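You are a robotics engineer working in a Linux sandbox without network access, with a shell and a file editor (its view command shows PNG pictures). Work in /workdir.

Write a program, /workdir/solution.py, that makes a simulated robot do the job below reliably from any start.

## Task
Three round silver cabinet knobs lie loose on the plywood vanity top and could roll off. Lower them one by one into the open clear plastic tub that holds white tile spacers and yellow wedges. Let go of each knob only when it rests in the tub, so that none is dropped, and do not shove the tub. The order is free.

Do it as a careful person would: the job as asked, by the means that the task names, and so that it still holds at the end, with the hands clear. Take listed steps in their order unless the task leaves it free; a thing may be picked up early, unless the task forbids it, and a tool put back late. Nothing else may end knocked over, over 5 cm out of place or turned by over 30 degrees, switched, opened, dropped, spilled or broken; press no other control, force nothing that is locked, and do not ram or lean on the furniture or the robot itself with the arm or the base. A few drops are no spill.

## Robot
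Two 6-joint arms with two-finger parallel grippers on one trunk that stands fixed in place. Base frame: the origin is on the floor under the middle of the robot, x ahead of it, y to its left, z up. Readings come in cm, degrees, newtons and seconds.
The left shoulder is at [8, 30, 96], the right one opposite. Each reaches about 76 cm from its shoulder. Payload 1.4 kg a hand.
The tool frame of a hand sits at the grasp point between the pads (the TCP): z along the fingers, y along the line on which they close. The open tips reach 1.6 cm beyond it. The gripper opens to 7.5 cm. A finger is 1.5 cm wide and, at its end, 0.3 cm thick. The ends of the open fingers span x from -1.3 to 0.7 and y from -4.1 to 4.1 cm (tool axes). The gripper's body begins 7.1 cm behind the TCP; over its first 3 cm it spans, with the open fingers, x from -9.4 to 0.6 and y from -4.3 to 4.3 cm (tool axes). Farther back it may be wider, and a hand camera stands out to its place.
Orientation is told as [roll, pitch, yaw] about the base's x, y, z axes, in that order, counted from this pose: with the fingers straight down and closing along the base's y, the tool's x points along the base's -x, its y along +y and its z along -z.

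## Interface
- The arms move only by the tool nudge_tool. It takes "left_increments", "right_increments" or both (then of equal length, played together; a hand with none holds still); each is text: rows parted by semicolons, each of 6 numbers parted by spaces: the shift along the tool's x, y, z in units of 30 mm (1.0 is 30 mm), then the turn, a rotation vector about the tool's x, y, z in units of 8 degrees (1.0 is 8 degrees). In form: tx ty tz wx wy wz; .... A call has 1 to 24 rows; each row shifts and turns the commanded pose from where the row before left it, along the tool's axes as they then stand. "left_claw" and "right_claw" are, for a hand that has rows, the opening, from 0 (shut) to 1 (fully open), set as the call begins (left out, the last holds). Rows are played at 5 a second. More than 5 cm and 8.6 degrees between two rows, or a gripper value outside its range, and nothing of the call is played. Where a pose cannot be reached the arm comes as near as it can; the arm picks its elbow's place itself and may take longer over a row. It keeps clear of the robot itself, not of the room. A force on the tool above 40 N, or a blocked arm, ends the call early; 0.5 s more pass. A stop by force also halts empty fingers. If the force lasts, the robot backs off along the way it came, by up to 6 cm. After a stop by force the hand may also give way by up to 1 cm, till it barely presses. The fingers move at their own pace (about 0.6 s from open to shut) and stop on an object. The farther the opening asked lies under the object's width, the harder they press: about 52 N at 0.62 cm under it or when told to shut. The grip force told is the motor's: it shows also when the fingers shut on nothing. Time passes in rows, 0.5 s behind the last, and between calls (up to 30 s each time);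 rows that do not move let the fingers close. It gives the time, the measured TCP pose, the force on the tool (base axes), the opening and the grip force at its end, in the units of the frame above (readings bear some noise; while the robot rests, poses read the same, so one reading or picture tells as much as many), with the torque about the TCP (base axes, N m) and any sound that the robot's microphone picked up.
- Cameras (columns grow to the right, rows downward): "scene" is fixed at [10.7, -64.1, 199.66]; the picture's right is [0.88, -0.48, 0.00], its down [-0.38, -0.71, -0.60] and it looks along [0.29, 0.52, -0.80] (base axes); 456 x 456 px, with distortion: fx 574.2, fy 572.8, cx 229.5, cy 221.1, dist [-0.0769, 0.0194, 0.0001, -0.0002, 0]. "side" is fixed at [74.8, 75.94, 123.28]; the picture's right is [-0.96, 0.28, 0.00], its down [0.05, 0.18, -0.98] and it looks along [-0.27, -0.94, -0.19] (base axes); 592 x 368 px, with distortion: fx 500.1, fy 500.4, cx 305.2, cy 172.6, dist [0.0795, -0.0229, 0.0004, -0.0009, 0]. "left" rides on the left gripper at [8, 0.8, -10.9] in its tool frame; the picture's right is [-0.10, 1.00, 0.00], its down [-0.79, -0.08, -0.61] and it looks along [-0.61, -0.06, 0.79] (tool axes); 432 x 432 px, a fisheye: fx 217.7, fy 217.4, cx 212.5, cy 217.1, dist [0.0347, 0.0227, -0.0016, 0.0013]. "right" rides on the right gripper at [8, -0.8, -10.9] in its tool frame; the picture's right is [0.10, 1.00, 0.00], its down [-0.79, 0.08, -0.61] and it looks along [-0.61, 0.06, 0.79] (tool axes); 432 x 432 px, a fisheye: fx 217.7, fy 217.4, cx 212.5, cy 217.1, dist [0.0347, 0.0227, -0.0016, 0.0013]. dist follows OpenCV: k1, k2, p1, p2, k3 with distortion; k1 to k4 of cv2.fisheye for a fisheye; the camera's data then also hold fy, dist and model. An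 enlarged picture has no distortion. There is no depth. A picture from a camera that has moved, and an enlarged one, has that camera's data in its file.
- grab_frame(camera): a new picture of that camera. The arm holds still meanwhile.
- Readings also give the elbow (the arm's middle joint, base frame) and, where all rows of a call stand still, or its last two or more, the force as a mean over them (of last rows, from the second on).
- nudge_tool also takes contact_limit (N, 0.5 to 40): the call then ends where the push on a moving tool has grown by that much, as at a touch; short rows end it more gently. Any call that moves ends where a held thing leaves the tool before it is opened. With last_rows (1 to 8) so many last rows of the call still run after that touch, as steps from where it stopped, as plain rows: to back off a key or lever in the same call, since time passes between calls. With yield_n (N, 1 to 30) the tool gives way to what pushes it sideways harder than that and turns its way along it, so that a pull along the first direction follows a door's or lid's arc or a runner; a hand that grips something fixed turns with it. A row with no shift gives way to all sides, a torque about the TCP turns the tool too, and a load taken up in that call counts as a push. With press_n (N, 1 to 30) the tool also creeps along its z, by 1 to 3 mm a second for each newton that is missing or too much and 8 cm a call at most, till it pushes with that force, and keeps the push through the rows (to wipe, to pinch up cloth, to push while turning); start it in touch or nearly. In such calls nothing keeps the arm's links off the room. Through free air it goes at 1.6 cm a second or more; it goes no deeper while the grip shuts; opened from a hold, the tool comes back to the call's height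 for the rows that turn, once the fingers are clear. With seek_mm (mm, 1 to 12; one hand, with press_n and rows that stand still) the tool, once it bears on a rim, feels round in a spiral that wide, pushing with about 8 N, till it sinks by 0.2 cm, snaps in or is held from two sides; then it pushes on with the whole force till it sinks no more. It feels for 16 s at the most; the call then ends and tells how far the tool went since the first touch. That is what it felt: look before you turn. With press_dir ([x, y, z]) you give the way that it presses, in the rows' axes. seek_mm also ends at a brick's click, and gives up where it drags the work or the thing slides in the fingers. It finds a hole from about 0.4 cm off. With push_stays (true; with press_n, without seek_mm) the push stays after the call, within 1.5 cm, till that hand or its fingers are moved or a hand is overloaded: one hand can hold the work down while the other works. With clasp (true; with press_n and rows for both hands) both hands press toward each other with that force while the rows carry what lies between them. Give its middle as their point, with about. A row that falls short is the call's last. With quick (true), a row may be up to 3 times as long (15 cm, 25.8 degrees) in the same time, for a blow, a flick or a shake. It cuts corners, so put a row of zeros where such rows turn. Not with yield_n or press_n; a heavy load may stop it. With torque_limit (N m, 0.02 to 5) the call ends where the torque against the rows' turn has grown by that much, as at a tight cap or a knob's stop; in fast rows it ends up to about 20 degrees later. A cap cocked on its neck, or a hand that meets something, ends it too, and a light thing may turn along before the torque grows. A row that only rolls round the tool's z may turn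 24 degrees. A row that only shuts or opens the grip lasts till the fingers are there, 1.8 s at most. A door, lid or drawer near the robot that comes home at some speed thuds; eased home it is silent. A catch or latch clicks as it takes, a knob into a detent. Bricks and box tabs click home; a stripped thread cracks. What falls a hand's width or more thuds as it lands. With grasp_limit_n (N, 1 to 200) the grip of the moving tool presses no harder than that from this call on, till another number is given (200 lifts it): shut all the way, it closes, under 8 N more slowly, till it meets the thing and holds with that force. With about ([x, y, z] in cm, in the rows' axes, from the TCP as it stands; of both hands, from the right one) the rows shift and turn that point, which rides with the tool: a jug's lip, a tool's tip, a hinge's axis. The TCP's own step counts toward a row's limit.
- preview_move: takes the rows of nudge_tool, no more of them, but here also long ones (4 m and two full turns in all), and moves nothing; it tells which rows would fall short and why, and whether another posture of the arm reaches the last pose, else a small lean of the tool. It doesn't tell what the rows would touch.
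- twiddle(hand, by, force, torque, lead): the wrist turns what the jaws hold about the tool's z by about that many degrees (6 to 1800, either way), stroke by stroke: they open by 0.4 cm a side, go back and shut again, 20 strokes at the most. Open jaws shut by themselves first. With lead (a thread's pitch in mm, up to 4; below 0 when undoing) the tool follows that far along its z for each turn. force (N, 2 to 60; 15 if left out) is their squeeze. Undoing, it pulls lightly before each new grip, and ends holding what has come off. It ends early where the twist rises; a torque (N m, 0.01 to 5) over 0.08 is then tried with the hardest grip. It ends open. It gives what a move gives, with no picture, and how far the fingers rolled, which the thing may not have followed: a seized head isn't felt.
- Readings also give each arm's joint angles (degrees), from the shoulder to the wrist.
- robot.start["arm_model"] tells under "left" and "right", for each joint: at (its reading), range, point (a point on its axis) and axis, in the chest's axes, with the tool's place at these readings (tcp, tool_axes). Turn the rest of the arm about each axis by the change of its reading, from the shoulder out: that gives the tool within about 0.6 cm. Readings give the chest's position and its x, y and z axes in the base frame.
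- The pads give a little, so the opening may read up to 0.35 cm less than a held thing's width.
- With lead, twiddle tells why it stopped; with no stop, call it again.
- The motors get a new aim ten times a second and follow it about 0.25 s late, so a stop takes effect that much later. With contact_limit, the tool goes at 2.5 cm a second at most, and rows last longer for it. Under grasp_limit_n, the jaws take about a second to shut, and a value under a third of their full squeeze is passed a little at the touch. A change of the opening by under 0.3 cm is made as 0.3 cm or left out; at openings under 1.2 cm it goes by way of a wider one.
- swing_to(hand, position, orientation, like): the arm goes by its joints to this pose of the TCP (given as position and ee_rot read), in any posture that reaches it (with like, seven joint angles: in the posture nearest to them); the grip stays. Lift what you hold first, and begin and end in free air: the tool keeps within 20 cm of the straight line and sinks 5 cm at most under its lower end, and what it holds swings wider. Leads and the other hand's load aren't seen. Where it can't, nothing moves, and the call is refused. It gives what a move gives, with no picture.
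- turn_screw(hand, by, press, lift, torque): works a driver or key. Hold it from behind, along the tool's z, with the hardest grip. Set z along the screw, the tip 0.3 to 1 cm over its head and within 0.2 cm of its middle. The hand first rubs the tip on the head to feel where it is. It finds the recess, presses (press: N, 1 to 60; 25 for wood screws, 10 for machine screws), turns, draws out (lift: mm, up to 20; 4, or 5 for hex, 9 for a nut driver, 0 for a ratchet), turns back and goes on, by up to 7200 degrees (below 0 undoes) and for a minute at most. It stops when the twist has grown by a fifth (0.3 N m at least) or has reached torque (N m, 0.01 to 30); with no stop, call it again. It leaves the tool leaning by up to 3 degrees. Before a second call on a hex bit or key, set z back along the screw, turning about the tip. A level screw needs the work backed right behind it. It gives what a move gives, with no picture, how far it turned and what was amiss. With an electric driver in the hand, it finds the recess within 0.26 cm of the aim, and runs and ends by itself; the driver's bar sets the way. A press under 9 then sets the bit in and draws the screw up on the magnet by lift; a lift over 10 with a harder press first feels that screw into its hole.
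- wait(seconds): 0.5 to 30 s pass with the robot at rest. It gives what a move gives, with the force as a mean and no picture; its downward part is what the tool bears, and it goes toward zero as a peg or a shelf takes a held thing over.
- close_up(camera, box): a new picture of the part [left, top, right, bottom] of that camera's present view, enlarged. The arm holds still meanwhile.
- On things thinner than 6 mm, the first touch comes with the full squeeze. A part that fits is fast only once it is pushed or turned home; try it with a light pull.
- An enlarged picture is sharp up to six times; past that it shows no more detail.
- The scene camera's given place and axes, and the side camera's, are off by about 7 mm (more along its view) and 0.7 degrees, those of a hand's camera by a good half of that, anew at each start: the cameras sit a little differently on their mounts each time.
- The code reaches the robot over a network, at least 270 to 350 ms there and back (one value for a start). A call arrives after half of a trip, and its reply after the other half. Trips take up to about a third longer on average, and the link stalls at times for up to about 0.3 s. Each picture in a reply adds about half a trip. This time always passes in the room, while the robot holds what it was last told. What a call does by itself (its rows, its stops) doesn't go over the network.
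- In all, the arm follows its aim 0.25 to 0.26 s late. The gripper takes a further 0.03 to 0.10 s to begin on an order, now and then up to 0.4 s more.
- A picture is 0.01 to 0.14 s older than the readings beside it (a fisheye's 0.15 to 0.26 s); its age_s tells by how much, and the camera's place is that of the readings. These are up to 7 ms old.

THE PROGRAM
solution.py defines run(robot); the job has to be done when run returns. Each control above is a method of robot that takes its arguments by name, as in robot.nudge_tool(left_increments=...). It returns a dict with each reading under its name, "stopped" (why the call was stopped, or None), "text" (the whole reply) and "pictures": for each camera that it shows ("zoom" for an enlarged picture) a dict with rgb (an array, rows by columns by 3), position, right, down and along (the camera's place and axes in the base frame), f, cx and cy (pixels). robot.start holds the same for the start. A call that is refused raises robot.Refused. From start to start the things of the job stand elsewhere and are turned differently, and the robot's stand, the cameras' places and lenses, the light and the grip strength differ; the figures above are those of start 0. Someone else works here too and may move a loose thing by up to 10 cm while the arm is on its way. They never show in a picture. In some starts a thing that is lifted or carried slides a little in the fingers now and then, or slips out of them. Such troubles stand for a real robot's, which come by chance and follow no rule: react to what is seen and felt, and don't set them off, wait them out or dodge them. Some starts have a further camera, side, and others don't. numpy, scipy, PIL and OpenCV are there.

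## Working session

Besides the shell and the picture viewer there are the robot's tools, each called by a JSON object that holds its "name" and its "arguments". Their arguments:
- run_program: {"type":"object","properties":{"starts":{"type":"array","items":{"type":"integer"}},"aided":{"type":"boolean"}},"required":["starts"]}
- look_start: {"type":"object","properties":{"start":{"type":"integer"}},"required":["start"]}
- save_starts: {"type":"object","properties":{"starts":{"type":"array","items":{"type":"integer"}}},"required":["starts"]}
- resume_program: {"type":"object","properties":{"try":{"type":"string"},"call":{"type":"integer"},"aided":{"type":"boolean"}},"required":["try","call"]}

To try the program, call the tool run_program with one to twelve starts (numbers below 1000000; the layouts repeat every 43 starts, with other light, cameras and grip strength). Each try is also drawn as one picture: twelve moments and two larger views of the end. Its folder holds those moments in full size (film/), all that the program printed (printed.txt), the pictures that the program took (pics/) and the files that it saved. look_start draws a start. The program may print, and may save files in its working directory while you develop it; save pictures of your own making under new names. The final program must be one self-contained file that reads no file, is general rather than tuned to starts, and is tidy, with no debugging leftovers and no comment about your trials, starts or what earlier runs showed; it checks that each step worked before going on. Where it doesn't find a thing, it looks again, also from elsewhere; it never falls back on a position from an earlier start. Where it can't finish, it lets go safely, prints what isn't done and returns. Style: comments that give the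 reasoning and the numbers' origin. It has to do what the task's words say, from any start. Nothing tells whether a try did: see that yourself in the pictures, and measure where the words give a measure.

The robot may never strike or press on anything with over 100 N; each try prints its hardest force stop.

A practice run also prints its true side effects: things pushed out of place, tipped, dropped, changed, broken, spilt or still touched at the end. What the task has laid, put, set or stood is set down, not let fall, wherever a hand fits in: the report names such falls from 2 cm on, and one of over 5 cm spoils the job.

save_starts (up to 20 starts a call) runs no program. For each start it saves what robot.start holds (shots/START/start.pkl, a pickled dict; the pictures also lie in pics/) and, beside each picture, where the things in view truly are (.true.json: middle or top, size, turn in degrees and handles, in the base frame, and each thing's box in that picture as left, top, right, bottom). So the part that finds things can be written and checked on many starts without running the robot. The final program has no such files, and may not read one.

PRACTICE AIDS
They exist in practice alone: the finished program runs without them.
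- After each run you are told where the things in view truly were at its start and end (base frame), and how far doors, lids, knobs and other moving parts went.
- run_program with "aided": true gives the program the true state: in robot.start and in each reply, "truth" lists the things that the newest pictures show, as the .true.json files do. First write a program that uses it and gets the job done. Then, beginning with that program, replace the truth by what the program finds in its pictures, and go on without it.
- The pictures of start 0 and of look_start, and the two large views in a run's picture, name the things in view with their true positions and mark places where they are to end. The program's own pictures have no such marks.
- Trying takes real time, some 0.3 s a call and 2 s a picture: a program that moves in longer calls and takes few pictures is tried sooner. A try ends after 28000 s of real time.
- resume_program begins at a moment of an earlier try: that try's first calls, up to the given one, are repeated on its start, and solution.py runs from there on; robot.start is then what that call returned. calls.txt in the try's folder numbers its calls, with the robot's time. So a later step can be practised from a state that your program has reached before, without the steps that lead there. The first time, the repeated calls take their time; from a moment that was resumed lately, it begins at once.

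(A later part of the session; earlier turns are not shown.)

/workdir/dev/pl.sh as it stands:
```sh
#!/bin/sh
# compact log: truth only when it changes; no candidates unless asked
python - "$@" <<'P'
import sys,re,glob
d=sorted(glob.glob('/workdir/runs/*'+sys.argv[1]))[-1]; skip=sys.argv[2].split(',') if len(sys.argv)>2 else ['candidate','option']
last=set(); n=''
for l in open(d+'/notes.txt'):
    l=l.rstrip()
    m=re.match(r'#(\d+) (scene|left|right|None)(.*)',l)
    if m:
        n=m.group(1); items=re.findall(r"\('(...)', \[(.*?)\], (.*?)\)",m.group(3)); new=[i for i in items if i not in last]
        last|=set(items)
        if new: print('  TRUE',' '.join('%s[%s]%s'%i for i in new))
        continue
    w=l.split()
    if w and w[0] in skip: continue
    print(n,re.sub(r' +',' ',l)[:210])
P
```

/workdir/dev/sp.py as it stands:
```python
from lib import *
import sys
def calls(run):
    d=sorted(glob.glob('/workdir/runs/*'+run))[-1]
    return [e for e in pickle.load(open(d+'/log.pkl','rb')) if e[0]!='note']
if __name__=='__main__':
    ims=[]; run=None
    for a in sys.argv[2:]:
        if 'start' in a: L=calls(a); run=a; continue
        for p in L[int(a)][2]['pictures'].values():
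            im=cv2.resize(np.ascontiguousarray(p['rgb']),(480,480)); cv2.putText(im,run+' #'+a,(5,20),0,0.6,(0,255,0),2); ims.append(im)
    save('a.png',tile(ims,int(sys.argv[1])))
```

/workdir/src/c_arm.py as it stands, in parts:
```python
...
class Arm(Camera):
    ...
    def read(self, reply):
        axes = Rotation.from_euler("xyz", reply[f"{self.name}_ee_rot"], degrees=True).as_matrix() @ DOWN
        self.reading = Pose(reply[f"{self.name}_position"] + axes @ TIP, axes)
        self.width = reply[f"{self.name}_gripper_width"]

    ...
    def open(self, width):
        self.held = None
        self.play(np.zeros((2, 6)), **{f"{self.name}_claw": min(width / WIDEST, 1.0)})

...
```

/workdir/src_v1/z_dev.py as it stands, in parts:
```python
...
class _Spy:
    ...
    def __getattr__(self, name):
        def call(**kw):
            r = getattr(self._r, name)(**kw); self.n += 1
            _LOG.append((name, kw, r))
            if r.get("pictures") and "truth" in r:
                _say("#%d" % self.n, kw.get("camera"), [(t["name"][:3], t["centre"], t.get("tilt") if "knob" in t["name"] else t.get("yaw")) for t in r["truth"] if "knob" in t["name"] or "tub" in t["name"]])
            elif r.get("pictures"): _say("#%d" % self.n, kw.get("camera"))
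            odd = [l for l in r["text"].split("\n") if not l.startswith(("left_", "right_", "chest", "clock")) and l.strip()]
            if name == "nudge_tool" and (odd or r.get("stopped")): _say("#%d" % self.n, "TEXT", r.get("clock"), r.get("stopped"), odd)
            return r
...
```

View /workdir/runs/010_start1/film.png

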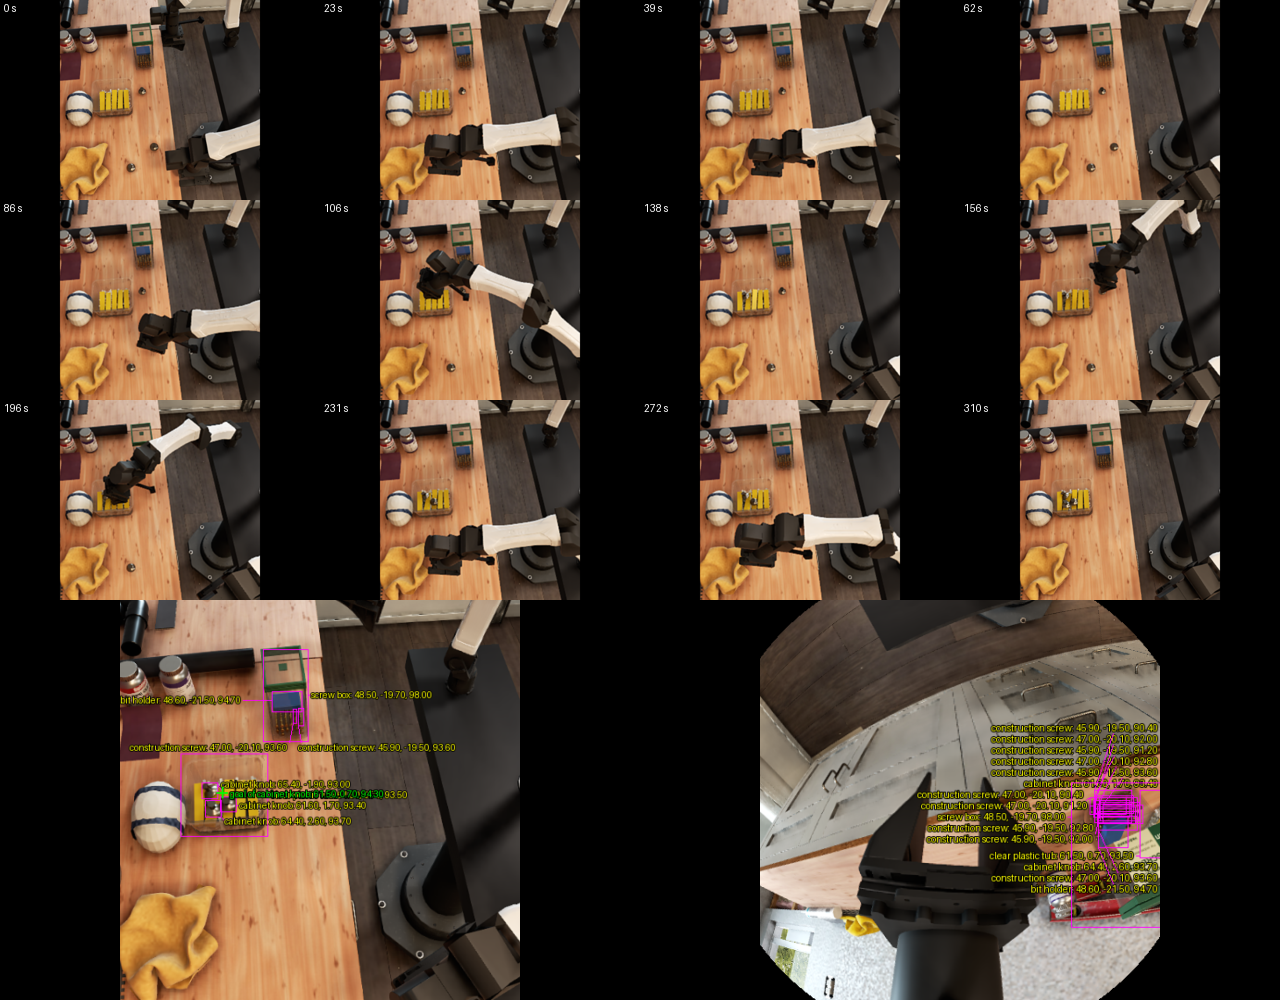

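```bash
cd /workdir; python - <<'E'
s=open('dev/pl.sh').read()
s=s.replace("    w=l.split()\n","    if 'TEXT' in l and ' None [\"' in l and 'out of reach' not in l and 'sound' not in l and l.count('\"')<=2 and \"joints allow\" in l and l.rstrip().endswith(']\"]'): continue\n    w=l.split()\n")
open('dev/pl.sh','w').write(s)
s=open('src/z_dev.py').read()
s=s.replace('''("left_", "right_", "chest", "clock")''','''("left_", "right_", "chest", "clock", "left joints allow", "right joints allow")''')
open('src/z_dev.py','w').write(s)
E
dev/pl.sh 010_start2 candidate,sight,rim,lower,held,learnt | cut -c1-190
```

```text
  TRUE cab[58.4, 26.0, 90.8]0 cle[61.2, 5.4, 93.5]14.0 cab[47.2, -10.0, 90.8]0 cab[49.2, 7.1, 90.8]0
1  mount left True [ 0.77 0.06 -0.2 ]
4  mount right True [ 0.72 0.08 -0.31]
8  box <[ 48. -19. 89.6] yaw95 ax[0. 0.]> 0.88
9  tub scene <[60.02 5.97 89.6 ] yaw14 ax[0. 0.]> 0.40
12  ways <[48.36 7.54 89.6 ] yaw0 ax[0. 0.]> [('left', None, 1.66), ('right', None, 1.52)]
12  ways <[46.49 -9.24 89.6 ] yaw0 ax[0. 0.]> [('left', None, 1.21), ('right', None, -0.52)]
12  ways <[57.27 26.14 89.6 ] yaw-0 ax[ 0. -0.]> [('left', None, 2.1), ('right', None, -inf)]
12  task <[48.36 7.54 89.6 ] yaw0 ax[0. 0.]> left None [-0.75 -1.5 3.04] 0 59.51
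12  task <[46.49 -9.24 89.6 ] yaw0 ax[0. 0.]> left None [ 3. -3. 3.25] 0 63.36
12  task <[57.27 26.14 89.6 ] yaw-0 ax[ 0. -0.]> left None [2.25 0.75 3.18] 0 60.47
12  pick left <[46.49 -9.21 89.6 ] h-82 t42.5> 1.69
12  via left <[46.49 -9.21 95.6 ] h-82 t42.5>
17  pick left <[46.47 -8.85 89.6 ] h-81 t42.5> 1.99
28  shut 2.90
  TRUE cab[47.3, -9.8, 92.9]1
32  ways <[48.36 7.54 89.6 ] yaw0 ax[0. 0.]> [('left', None, 1.66), ('right', None, 1.55)]
32  ways <[57.27 26.14 89.6 ] yaw-0 ax[ 0. -0.]> [('left', None, 2.1), ('right', None, -inf)]
32  drop [ 0. -1.5 2.95] <[60.57 4.33 92.73] h-74 t52.0> <[ 60.57 4.33 100.77] h-74 t62.0> 1.56
32  via left <[ 46.71 -8.61 102.77] h-82 t50.8>
32  via left <[ 60.57 4.33 100.77] h-74 t62.0>
  TRUE cab[60.9, 3.3, 101.7]18
36  tub sight <[60.76 7.37 89.39] yaw14 ax[ 0. -3.]> 0.26 <[60.02 5.97 89.6 ] yaw14 ax[0. 0.]> <[ 60.52 4.55 100.71] h-73 t61.4>
37  stayed []
37 >> Setback: the tub is not seen where it was.
37  via left <[ 46.71 -8.61 102.71] h-82 t48.3>
37  via left <[46.71 -8.61 94.84] h-81 t43.3>
  TRUE cab[47.4, -9.5, 95.4]2
43  tub scene <[59.99 6. 89.6 ] yaw14 ax[0. 0.]> 0.36
43  ways <[48.36 7.54 89.6 ] yaw0 ax[0. 0.]> [('left', None, 1.66), ('right', None, 1.55)]
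43  ways <[57.27 26.14 89.6 ] yaw-0 ax[ 0. -0.]> [('left', None, 2.1), ('right', None, -inf)]
43  drop [2.25 0.75 3.18] <[62.03 7.28 92.94] h16 t49.0> <[ 62.03 7.28 100.67] h16 t56.5> 2.03
43  via left <[ 46.61 -8.53 102.67] h-82 t50.2>
43  via left <[ 62.03 7.28 100.67] h16 t56.5>
  TRUE cab[61.8, 5.2, 102.2]14
48  tub sight <[60.68 6.39 89.29] yaw15 ax[2.5 2.9]> 0.43 <[60.02 5.97 89.6 ] yaw14 ax[0. 0.]> <[ 61.88 7.1 101.13] h15 t56.1>
48  drop [2.25 0.75 3.18] <[62.03 7.28 92.94] h16 t49.0> <[ 62.03 7.28 100.67] h16 t59.0> 2.03
48  via left <[ 62.03 7.28 100.67] h16 t59.0>
  TRUE cab[63.1, 6.6, 100.6]13
53  tub sight <[59.87 5.77 89.67] yaw14 ax[1.4 1.2]> 0.42 <[60.02 5.97 89.6 ] yaw15 ax[0. 0.]> <[62.05 7.38 99.97] h16 t58.2>
53  drop [2.25 0.75 3.18] <[62.03 7.27 92.94] h16 t49.0> <[ 62.03 7.27 100.67] h16 t59.0> 2.03
  TRUE cab[63.1, 6.4, 97.4]8
56  tub sight <[60.1 6.15 89.68] yaw14 ax[-0.7 -0.1]> 0.46 <[60.02 5.97 89.6 ] yaw14 ax[0. 0.]> <[61.99 7.35 96.77] h17 t54.7>
  TRUE cab[63.2, 6.4, 97.8]7
58  tub sight <[60.05 5.97 89.52] yaw14 ax[-0. -0.1]> 0.46 <[60.02 5.97 89.6 ] yaw14 ax[0. 0.]> <[62.1 7.14 96.98] h16 t53.3>
  TRUE cab[63.1, 6.6, 95.1]4
  TRUE cle[61.2, 5.4, 93.5]13.0 cab[63.1, 6.6, 93.9]4
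  TRUE cab[63.2, 6.6, 93.9]4
  TRUE cab[63.4, 6.5, 93.9]4
  TRUE cab[63.4, 7.2, 93.7]25
76  stowed <[62.27 7.2 92.94] yaw97 ax[-5.8 -0.8]> <[63.91 7.5 93.22] h-180 t67.6> 0.19
77  look 0
77  via left <[25.41 40.33 96.1 ] h28 t5.0>
80  box <[ 48. -19. 89.6] yaw95 ax[0. 0.]> 0.88
81  tub scene <[59.99 6. 89.6 ] yaw15 ax[0. 0.]> 0.26
91  ways <[48.36 7.54 89.6 ] yaw0 ax[0. 0.]> [('left', None, 0.81), ('right', None, 0.73)]
91  task <[48.36 7.54 89.6 ] yaw0 ax[0. 0.]> left None [ 2.25 -3.75 3.22] 0 63.25
91  pick left <[48.33 7.53 89.6 ] h10 t42.5> 2.09
91  via left <[48.33 7.53 95.6 ] h10 t42.5>
95  pick left <[48.34 7.5 89.6 ] h10 t42.5> 2.09
121  shut 2.84
  TRUE cab[49.6, 6.9, 92.2]0
125  drop [ 0.75 -3. 2.96] <[61.71 3.25 92.7 ] h-4 t43.0> <[ 61.71 3.25 100.57] h-4 t50.5> 0.89
125 >> Setback: the left arm has no clear way.
125 #126 TEXT 161.7 stopped in row 5 (left hand): the held thing left the tool; the commanded pose is now the measured one ["left joints allow a turn about the tool's z of: [160.0, -80.0]", 
125 >> Setback: a knob slipped out of the fingers.
125  via left <[25.41 40.33 96.1 ] h28 t5.0>
  TRUE cab[51.6, 4.0, 90.7]109
129  box <[ 48. -19. 89.6] yaw95 ax[0. 0.]> 0.88
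130  tub scene <[60. 6. 89.6] yaw15 ax[0. 0.]> 0.27
140  ways <[50.39 5.79 91.22] h-78 t69.4> [('left', None, -2.89), ('right', None, -2.77), ('left', 4, -1.38), ('right', 4, 0.11)]
140  task <[50.39 5.79 91.22] h-78 t69.4> right 4 [ 1.5 -3. 3.06] 0 65.43
140  pick right <[50.47 5.42 90.08] h15 t45.0> -1.53
140  via right <[37.95 -4.55 98.41] h15 t45.0>
140  via right <[50.47 5.42 96.08] h15 t45.0>
146  pick right <[50.13 5.28 90.08] h15 t45.0> -1.20
  TRUE cab[51.5, 4.1, 90.7]109
  TRUE cab[50.5, 7.5, 90.7]109
  TRUE cab[49.6, 10.9, 90.7]109
  TRUE cab[49.6, 11.0, 90.7]109
  TRUE cab[48.8, 14.5, 90.7]109
  TRUE cab[48.7, 14.5, 90.7]109
171 #172 TEXT 215.9 None ['right hand out of reach, approached as far as the arm can: row 8 (row 8: the arm is stretched; short by 0.5 cm and 0.0 degrees)', "right joints allow a turn about 
171 >> Setback: the right arm stopped: out of reach.
171  via right <[ 25.41 -40.33 96.1 ] h-28 t5.0>
  TRUE cab[47.9, 17.5, 90.7]109
181  box <[ 48. -19. 89.6] yaw95 ax[0. 0.]> 0.87
182  tub scene <[60. 6.01 89.6 ] yaw14 ax[0. 0.]> 0.26
192  ways <[46.67 18.88 91.22] h-76 t69.4> [('left', None, 0.81), ('right', None, -0.42)]
192  task <[46.67 18.88 91.22] h-76 t69.4> left None [ 2.25 -3.75 3.22] 0 63.25
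192  pick left <[46.68 18.8 90.08] h-75 t30.0> 2.16
192  via left <[46.68 18.8 96.08] h-75 t30.0>
197  pick left <[46.69 18.74 90.08] h-75 t30.0> 2.18
203  shut 2.87
  TRUE cab[47.9, 17.5, 92.0]110
206  drop [ 1.5 -3. 3.06] <[61.94 3.56 92.02] h-14 t43.0> <[ 61.94 3.56 100.92] h-14 t53.0> 0.82
206  via left <[ 45.91 18.96 100.92] h-77 t34.4>
206  via left <[ 61.94 3.56 100.92] h-14 t53.0>
  TRUE cab[64.0, 3.5, 101.9]87
  TRUE cab[64.0, 3.4, 102.2]87
211  tub sight <[60.05 5.65 89.81] yaw14 ax[-0.3 0.3]> 0.45 <[60.02 5.97 89.6 ] yaw14 ax[0. 0.]> <[ 61.84 3.84 101.44] h-15 t52.8>
211  drop [ 1.5 -3. 3.06] <[61.82 3.48 92.03] h-4 t46.0> <[ 61.82 3.48 100.94] h-4 t56.0> 0.69
  TRUE cab[63.9, 2.7, 99.9]87
214  tub sight <[60.08 6.12 89.52] yaw14 ax[-0.4 -0. ]> 0.33 <[60.02 5.97 89.6 ] yaw14 ax[0. 0.]> <[61.82 3.43 98.87] h-4 t52.0>
  TRUE cab[63.9, 2.6, 95.8]91
217  tub sight <[60. 6.22 89.53] yaw14 ax[-0.4 -0.1]> 0.35 <[60.02 5.97 89.6 ] yaw14 ax[0. 0.]> <[61.79 3.46 94.8 ] h-4 t48.7>
  TRUE cab[64.0, 2.7, 95.4]92
  TRUE cab[63.7, 2.9, 93.7]94
  TRUE cab[63.9, 2.8, 94.3]93
  TRUE cab[63.9, 2.8, 93.7]93
  TRUE cab[64.1, 2.7, 93.7]93
  TRUE cab[63.4, 7.2, 93.7]24
  TRUE cab[63.7, 7.8, 93.6]27 cab[64.8, 2.9, 93.1]116
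232  stowed <[61.87 3.39 93.84] h-1 t100.9> <[62.66 3.46 93.71] h0 t69.3> 0.63
233  look 0
233  via left <[ 57.59 5.65 102.09] h-4 t53.7>
233  via left <[25.41 40.33 96.1 ] h28 t5.0>
240  box <[ 48. -19. 89.6] yaw95 ax[0. 0.]> 0.88
241  tub scene <[61.78 5.62 89.6 ] yaw6 ax[0. 0.]> 0.17
251  via left <[ 31.36 20.77 103.6 ] h-20 t12.5>
264  via left <[25.41 40.33 96.1 ] h28 t5.0>
264  via right <[ 31.36 -20.77 103.6 ] h20 t12.5>
278  via right <[ 25.41 -40.33 96.1 ] h-28 t5.0>
278  via left <[ 32.07 36.99 103.6 ] h15 t12.5>
292  via left <[25.41 40.33 96.1 ] h28 t5.0>
292  via right <[ 32.07 -36.99 103.6 ] h-15 t12.5>
306  via right <[ 25.41 -40.33 96.1 ] h-28 t5.0>
306 >> 2 of 3 knobs were set down in the tub.
306 >> Not done: a knob is neither set down nor on the vanity. If it slipped, it may lie in the tub.
```

View /workdir/runs/010_start2/film.png

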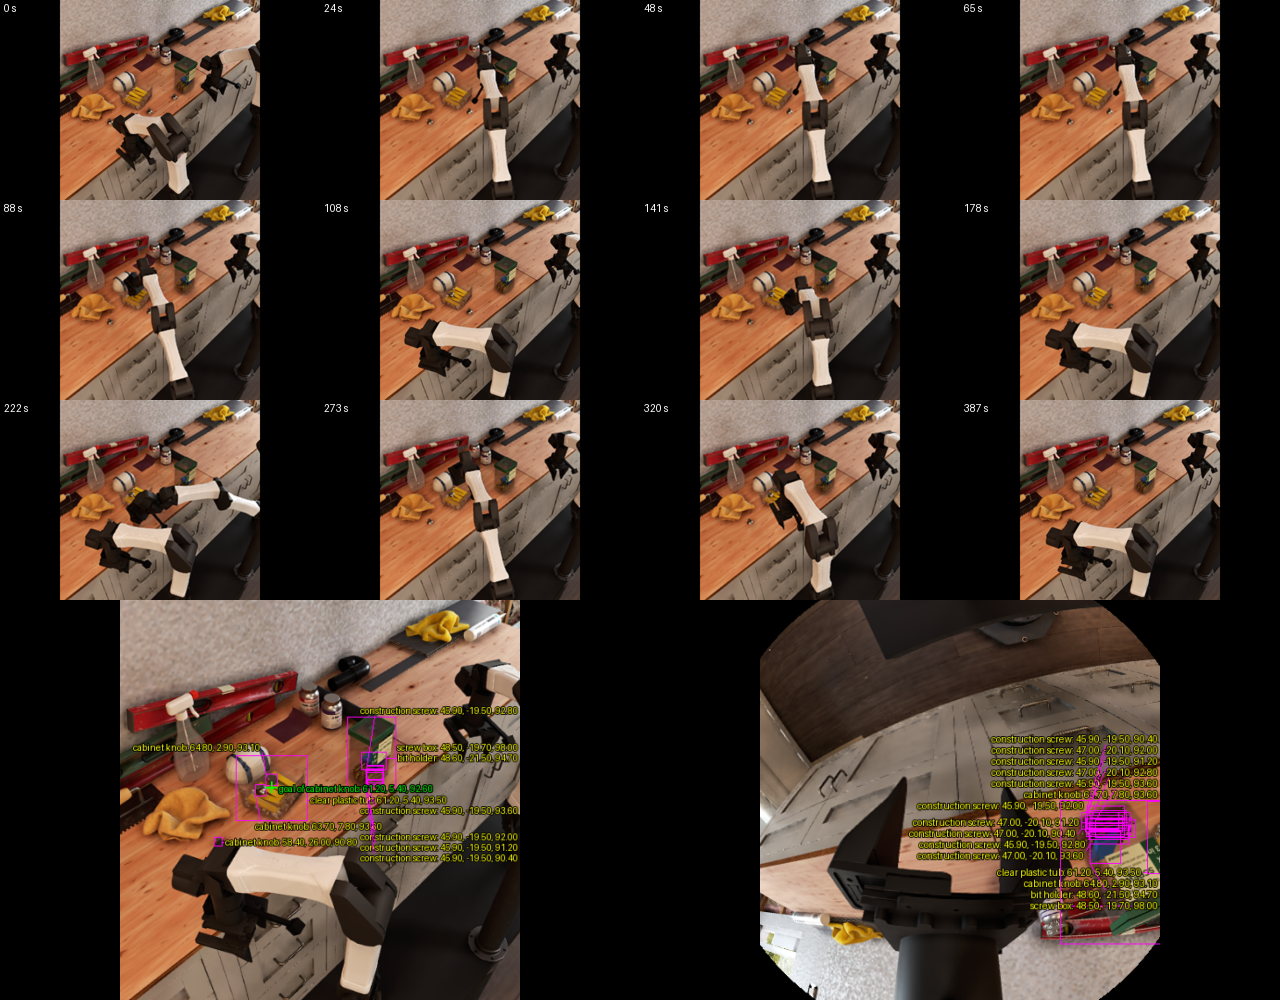

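```bash
cd /workdir; dev/pl.sh 010_start2 sight,rim,lower,held,learnt,via,ways,task,pick,drop,tub,box | grep candidate | awk '{print}' | cut -c1-120 | head -90; python dev/sp.py 4 010_start2 7 12 79 82 83 84 36 37
```

```text
10  candidate scene <[48.36 7.54 89.6 ] yaw0 ax[0. 0.]> 0.59
11  candidate scene <[46.49 -9.24 89.6 ] yaw0 ax[0. 0.]> 0.57
12  candidate scene <[57.27 26.14 89.6 ] yaw-0 ax[ 0. -0.]> 0.36
82  candidate scene <[48.36 7.54 89.6 ] yaw0 ax[0. 0.]> 0.58
83  candidate scene <[ 78.85 -38.04 91.22] h-119 t69.4> 0.16
84  candidate scene <[78.36 -4.64 89.6 ] yaw0 ax[0. 0.]> 0.06
85  candidate scene <[78.71 37.2 91.22] h-140 t69.4> 0.11
86  candidate scene <[37.69 52.81 91.22] h-180 t69.4> 0.05
87  candidate scene <[ 69.39 -28.13 91.22] h-40 t69.4> 0.14
88  candidate scene <[ 80.54 -11.63 92.1 ] h-97 t0.0> 0.08
89  candidate scene <[ 78.87 -33.22 91.22] h60 t69.4> 0.24
90  candidate scene <[56.68 26.94 91.22] h-39 t69.4> 0.14
91  candidate scene <[64.38 24.36 89.6 ] yaw0 ax[0. 0.]> 0.01
131  candidate scene <[50.39 5.79 91.22] h-78 t69.4> 0.39
132  candidate scene <[57.24 26.17 89.6 ] yaw0 ax[0. 0.]> 0.27
133  candidate scene <[ 77.14 -38.4 91.22] h60 t69.4> 0.20
134  candidate scene <[78.39 -4.63 89.6 ] yaw-0 ax[ 0. -0.]> 0.04
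135  candidate scene <[78.72 37.19 91.22] h-140 t69.4> 0.11
136  candidate scene <[78.67 37.23 91.22] h-139 t69.4> 0.09
137  candidate scene <[37.67 53.49 91.22] h-180 t69.4> 0.03
138  candidate scene <[ 68.81 -27.37 92.1 ] h-70 t0.0> 0.12
139  candidate scene <[ 80.53 -11.6 92.1 ] h-41 t0.0> 0.08
140  candidate scene <[ 78.88 -33.23 91.22] h61 t69.4> 0.27
183  candidate scene <[ 78.84 -38.04 91.22] h-119 t69.4> 0.17
184  candidate scene <[78.4 -4.66 89.6 ] yaw0 ax[0. 0.]> 0.05
185  candidate scene <[78.7 37.19 91.22] h-139 t69.4> 0.10
186  candidate scene <[57.24 26.17 89.6 ] yaw0 ax[0. 0.]> 0.26
187  candidate scene <[37.01 53.49 89.6 ] yaw0 ax[0. 0.]> 0.02
188  candidate scene <[ 80.52 -11.62 92.1 ] h-72 t0.0> 0.07
189  candidate scene <[ 71.6 -26.09 91.22] h-60 t69.4> 0.14
190  candidate scene <[ 78.89 -33.25 91.22] h61 t69.4> 0.28
191  candidate scene <[46.67 18.88 91.22] h-76 t69.4> 0.40
192  candidate scene <[57.57 36.36 91.22] h-20 t69.4> 0.14
242  candidate scene <[ 78.85 -38.03 91.22] h-119 t69.4> 0.17
243  candidate scene <[78.37 -4.63 89.6 ] yaw0 ax[0. 0.]> 0.06
244  candidate scene <[78.7 37.21 91.22] h-140 t69.4> 0.10
245  candidate scene <[36.98 53.48 89.6 ] yaw-0 ax[ 0. -0.]> 0.02
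246  candidate scene <[57.25 26.14 89.6 ] yaw-0 ax[ 0. -0.]> 0.27
247  candidate scene <[ 71.52 -26.08 91.22] h-60 t69.4> 0.12
248  candidate scene <[ 80.54 -11.6 92.1 ] h-68 t0.0> 0.08
249  candidate scene <[ 79.02 -33.28 91.22] h59 t69.4> 0.17
250  candidate scene <[57.4 35.47 91.22] h-20 t69.4> 0.13
251  candidate scene <[63.95 26.21 91.22] h-140 t69.4> 0.01
255  candidate left <[51.8 23.42 91.22] h-78 t69.4> 0.14
256  candidate left <[44.57 3.58 91.22] h-119 t69.4> 0.12
257  candidate left <[78.25 -6.11 91.22] h-1 t69.4> 0.08
258  candidate left <[85.54 16.82 91.22] h-100 t69.4> 0.08
259  candidate left <[84.81 35.93 91.22] h106 t69.4> 0.11
260  candidate left <[60.92 26.95 91.22] h102 t69.4> 0.09
261  candidate left <[50.26 53.7 89.6 ] yaw0 ax[0. 0.]> 0.02
262  candidate left <[50.6 -7.4 91.22] h-158 t69.4> 0.02
263  candidate left <[48.52 -6.73 89.6 ] yaw-0 ax[ 0. -0.]> 0.01
264  candidate left <[47.61 -4.44 89.6 ] yaw0 ax[0. 0.]> 0.01
269  candidate right <[44.28 -3.39 91.22] h40 t69.4> 0.08
270  candidate right <[84.7 13.45 91.22] h-60 t69.4> 0.07
271  candidate right <[ 36.96 -45.83 91.22] h179 t69.4> 0.02
272  candidate right <[78.82 18.05 91.22] h61 t69.4> 0.12
273  candidate right <[ 48.61 -36.49 91.22] h0 t69.4> 0.22
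274  candidate right <[ 52. -39.11 91.22] h1 t69.4> 0.27
275  candidate right <[75.86 -0.43 91.22] h20 t69.4> 0.17
276  candidate right <[ 39.23 -12.92 91.22] h-179 t69.4> 0.04
277  candidate right <[39.37 -9.94 91.22] h180 t69.4> 0.02
278  candidate right <[ 55.48 -25.61 89.6 ] yaw-0 ax[ 0. -0.]> 0.03
283  candidate left <[85.13 38.68 91.22] h20 t69.4> 0.08
284  candidate left <[45.25 49.83 89.6 ] yaw0 ax[0. 0.]> 0.02
285  candidate left <[79.03 16.3 91.22] h-120 t69.4> 0.01
286  candidate left <[50.09 31.03 89.6 ] yaw-0 ax[ 0. -0.]> 0.02
287  candidate left <[54.11 53.27 89.6 ] yaw-0 ax[ 0. -0.]> 0.02
288  candidate left <[39.09 56.07 91.22] h160 t69.4> 0.00
289  candidate left <[79.34 32.12 91.22] h-161 t69.4> 0.03
290  candidate left <[79. 45.45 89.6 ] yaw-0 ax[ 0. -0.]> 0.06
291  candidate left <[78.63 50.57 91.22] h-0 t69.4> 0.11
292  candidate left <[78.53 -5.98 89.6 ] yaw-0 ax[ 0. -0.]> 0.05
297  candidate right <[ 49.46 -30.82 89.6 ] yaw0 ax[0. 0.]> 0.02
298  candidate right <[ 78.4 -13.55 89.6 ] yaw0 ax[0. 0.]> 0.03
299  candidate right <[ 38.04 -45.96 91.22] h179 t69.4> 0.06
300  candidate right <[ 49.46 -39.41 91.22] h0 t69.4> 0.23
301  candidate right <[73.48 12.93 89.6 ] yaw-0 ax[ 0. -0.]> 0.21
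302  candidate right <[ 36.55 -15.69 89.6 ] yaw-0 ax[ 0. -0.]> 0.02
303  candidate right <[84.49 12.05 91.22] h40 t69.4> 0.11
304  candidate right <[ 52.49 -11.55 91.22] h19 t69.4> 0.19
305  candidate right <[40.16 -2.81 91.22] h-180 t69.4> 0.02
306  candidate right <[ 32.8 -36.74 91.22] h-19 t69.4> 0.15
```

View /workdir/v/a.png

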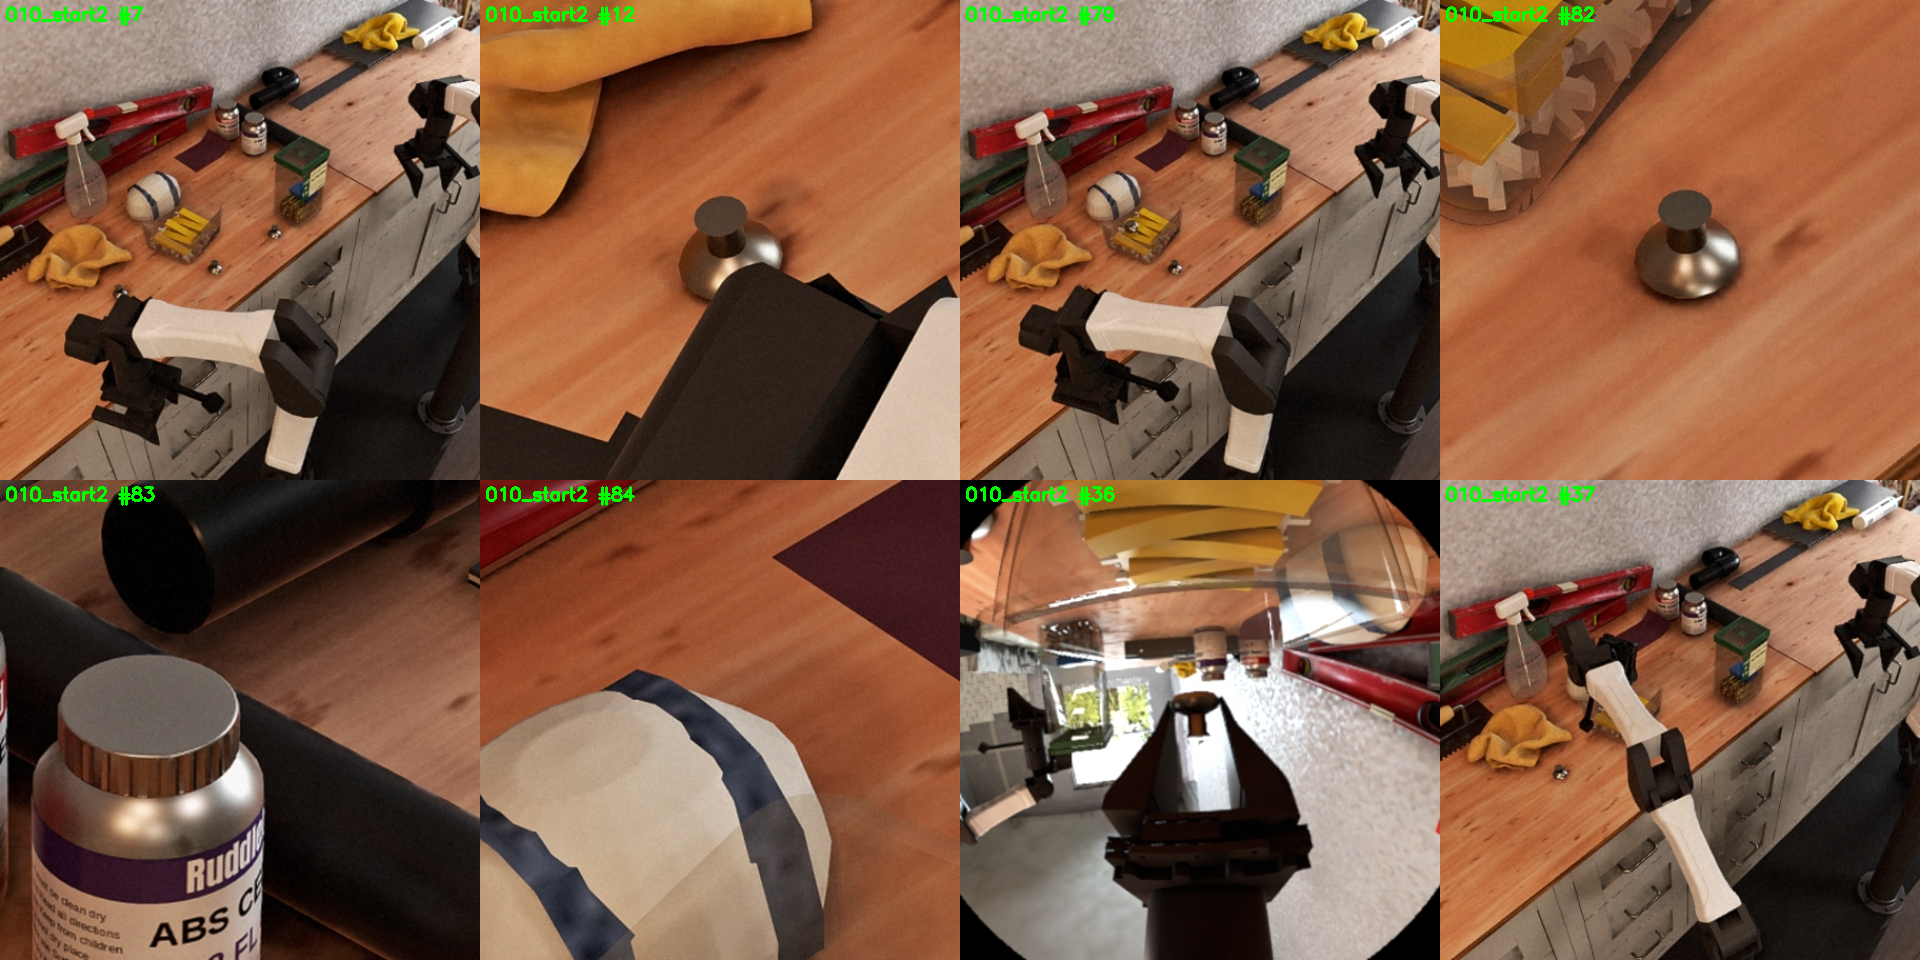

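```bash
cd /workdir; python dev/sp.py 4 010_start2 254 268 282 296 260 255 124 127; dev/pl.sh 010_start2 candidate | sed -n '/^91 /,/^129 /p' | cut -c1-200
```

```text
91  ways <[48.36 7.54 89.6 ] yaw0 ax[0. 0.]> [('left', None, 0.81), ('right', None, 0.73)]
91  task <[48.36 7.54 89.6 ] yaw0 ax[0. 0.]> left None [ 2.25 -3.75 3.22] 0 63.25
91  pick left <[48.33 7.53 89.6 ] h10 t42.5> 2.09
91  via left <[48.33 7.53 95.6 ] h10 t42.5>
94  sight left <[47.61 7.32 89.65] yaw-0 ax[-0.9 -0.2]> 0.59 <[48.09 7.78 95.68] h10 t42.1>
94  learnt [-0.85 0.95 -0.28] [-1.62 0.35 2.36]
95  sight left <[48.41 7.5 89.55] yaw0 ax[-0.4 0.1]> 0.57 <[48.93 8.02 95.62] h9 t41.4>
95  pick left <[48.34 7.5 89.6 ] h10 t42.5> 2.09
97  sight left <[48.34 7.51 89.65] yaw-0 ax[-0.4 0.2]> 0.49 <[48.55 7.42 92.84] h9 t42.0>
99  sight left <[48.34 7.47 89.58] yaw-0 ax[-0.2 -0.1]> 0.51 <[48.38 7.48 91.1 ] h9 t42.1>
104  sight left <[48.45 7.5 89.54] yaw-0 ax[-0.4 -0. ]> 0.47 <[48.33 7.49 89.72] h9 t42.8>
104  rim [-0.23 -0.01 -0.08] [-0.08 -0.01 0.18] [-0.14 -0.14 -0.82]
110  sight left <[48.52 7.63 89.59] yaw-0 ax[-0.1 -0. ]> 0.48 <[48.41 7.61 89.75] h10 t42.9>
110  rim [-0.24 0. -0.1 ] [-0.07 -0.01 0.16] [-0.04 -0.34 -1.49]
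113  sight left <[48.56 7.67 89.59] yaw-0 ax[-0.1 -0.1]> 0.49 <[48.43 7.64 89.74] h10 t42.8>
113  rim [-0.26 0. -0.09] [-0.09 -0.02 0.16] [ 0.04 -0.33 -1.71]
116  sight left <[48.59 7.7 89.54] yaw-0 ax[-0. 0.]> 0.49 <[48.46 7.67 89.69] h10 t42.8>
116  rim [-0.27 0.01 -0.09] [-0.1 -0.02 0.15] [ 0.17 -0.32 -1.87]
121  sight left <[48.6 7.71 89.58] yaw-0 ax[-0.1 -0. ]> 0.49 <[48.49 7.68 89.74] h10 t42.8>
121  rim [-0.25 0.02 -0.1 ] [-0.07 -0.03 0.16] [ 0.43 -0.16 -2.35]
121  shut 2.84
  TRUE cab[49.6, 6.9, 92.2]0
125  held [-0.03 -0.01 -0.34] 1.11 0.32 2.84
125  drop [ 0.75 -3. 2.96] <[61.71 3.25 92.7 ] h-4 t43.0> <[ 61.71 3.25 100.57] h-4 t50.5> 0.89
125 >> Setback: the left arm has no clear way.
125 #126 TEXT 161.7 stopped in row 5 (left hand): the held thing left the tool; the commanded pose is now the measured one ["left joints allow a turn about the tool's z of: [160.0, -80.0]", 'stopped i
125 >> Setback: a knob slipped out of the fingers.
125  via left <[25.41 40.33 96.1 ] h28 t5.0>
  TRUE cab[51.6, 4.0, 90.7]109
129  box <[ 48. -19. 89.6] yaw95 ax[0. 0.]> 0.88
```

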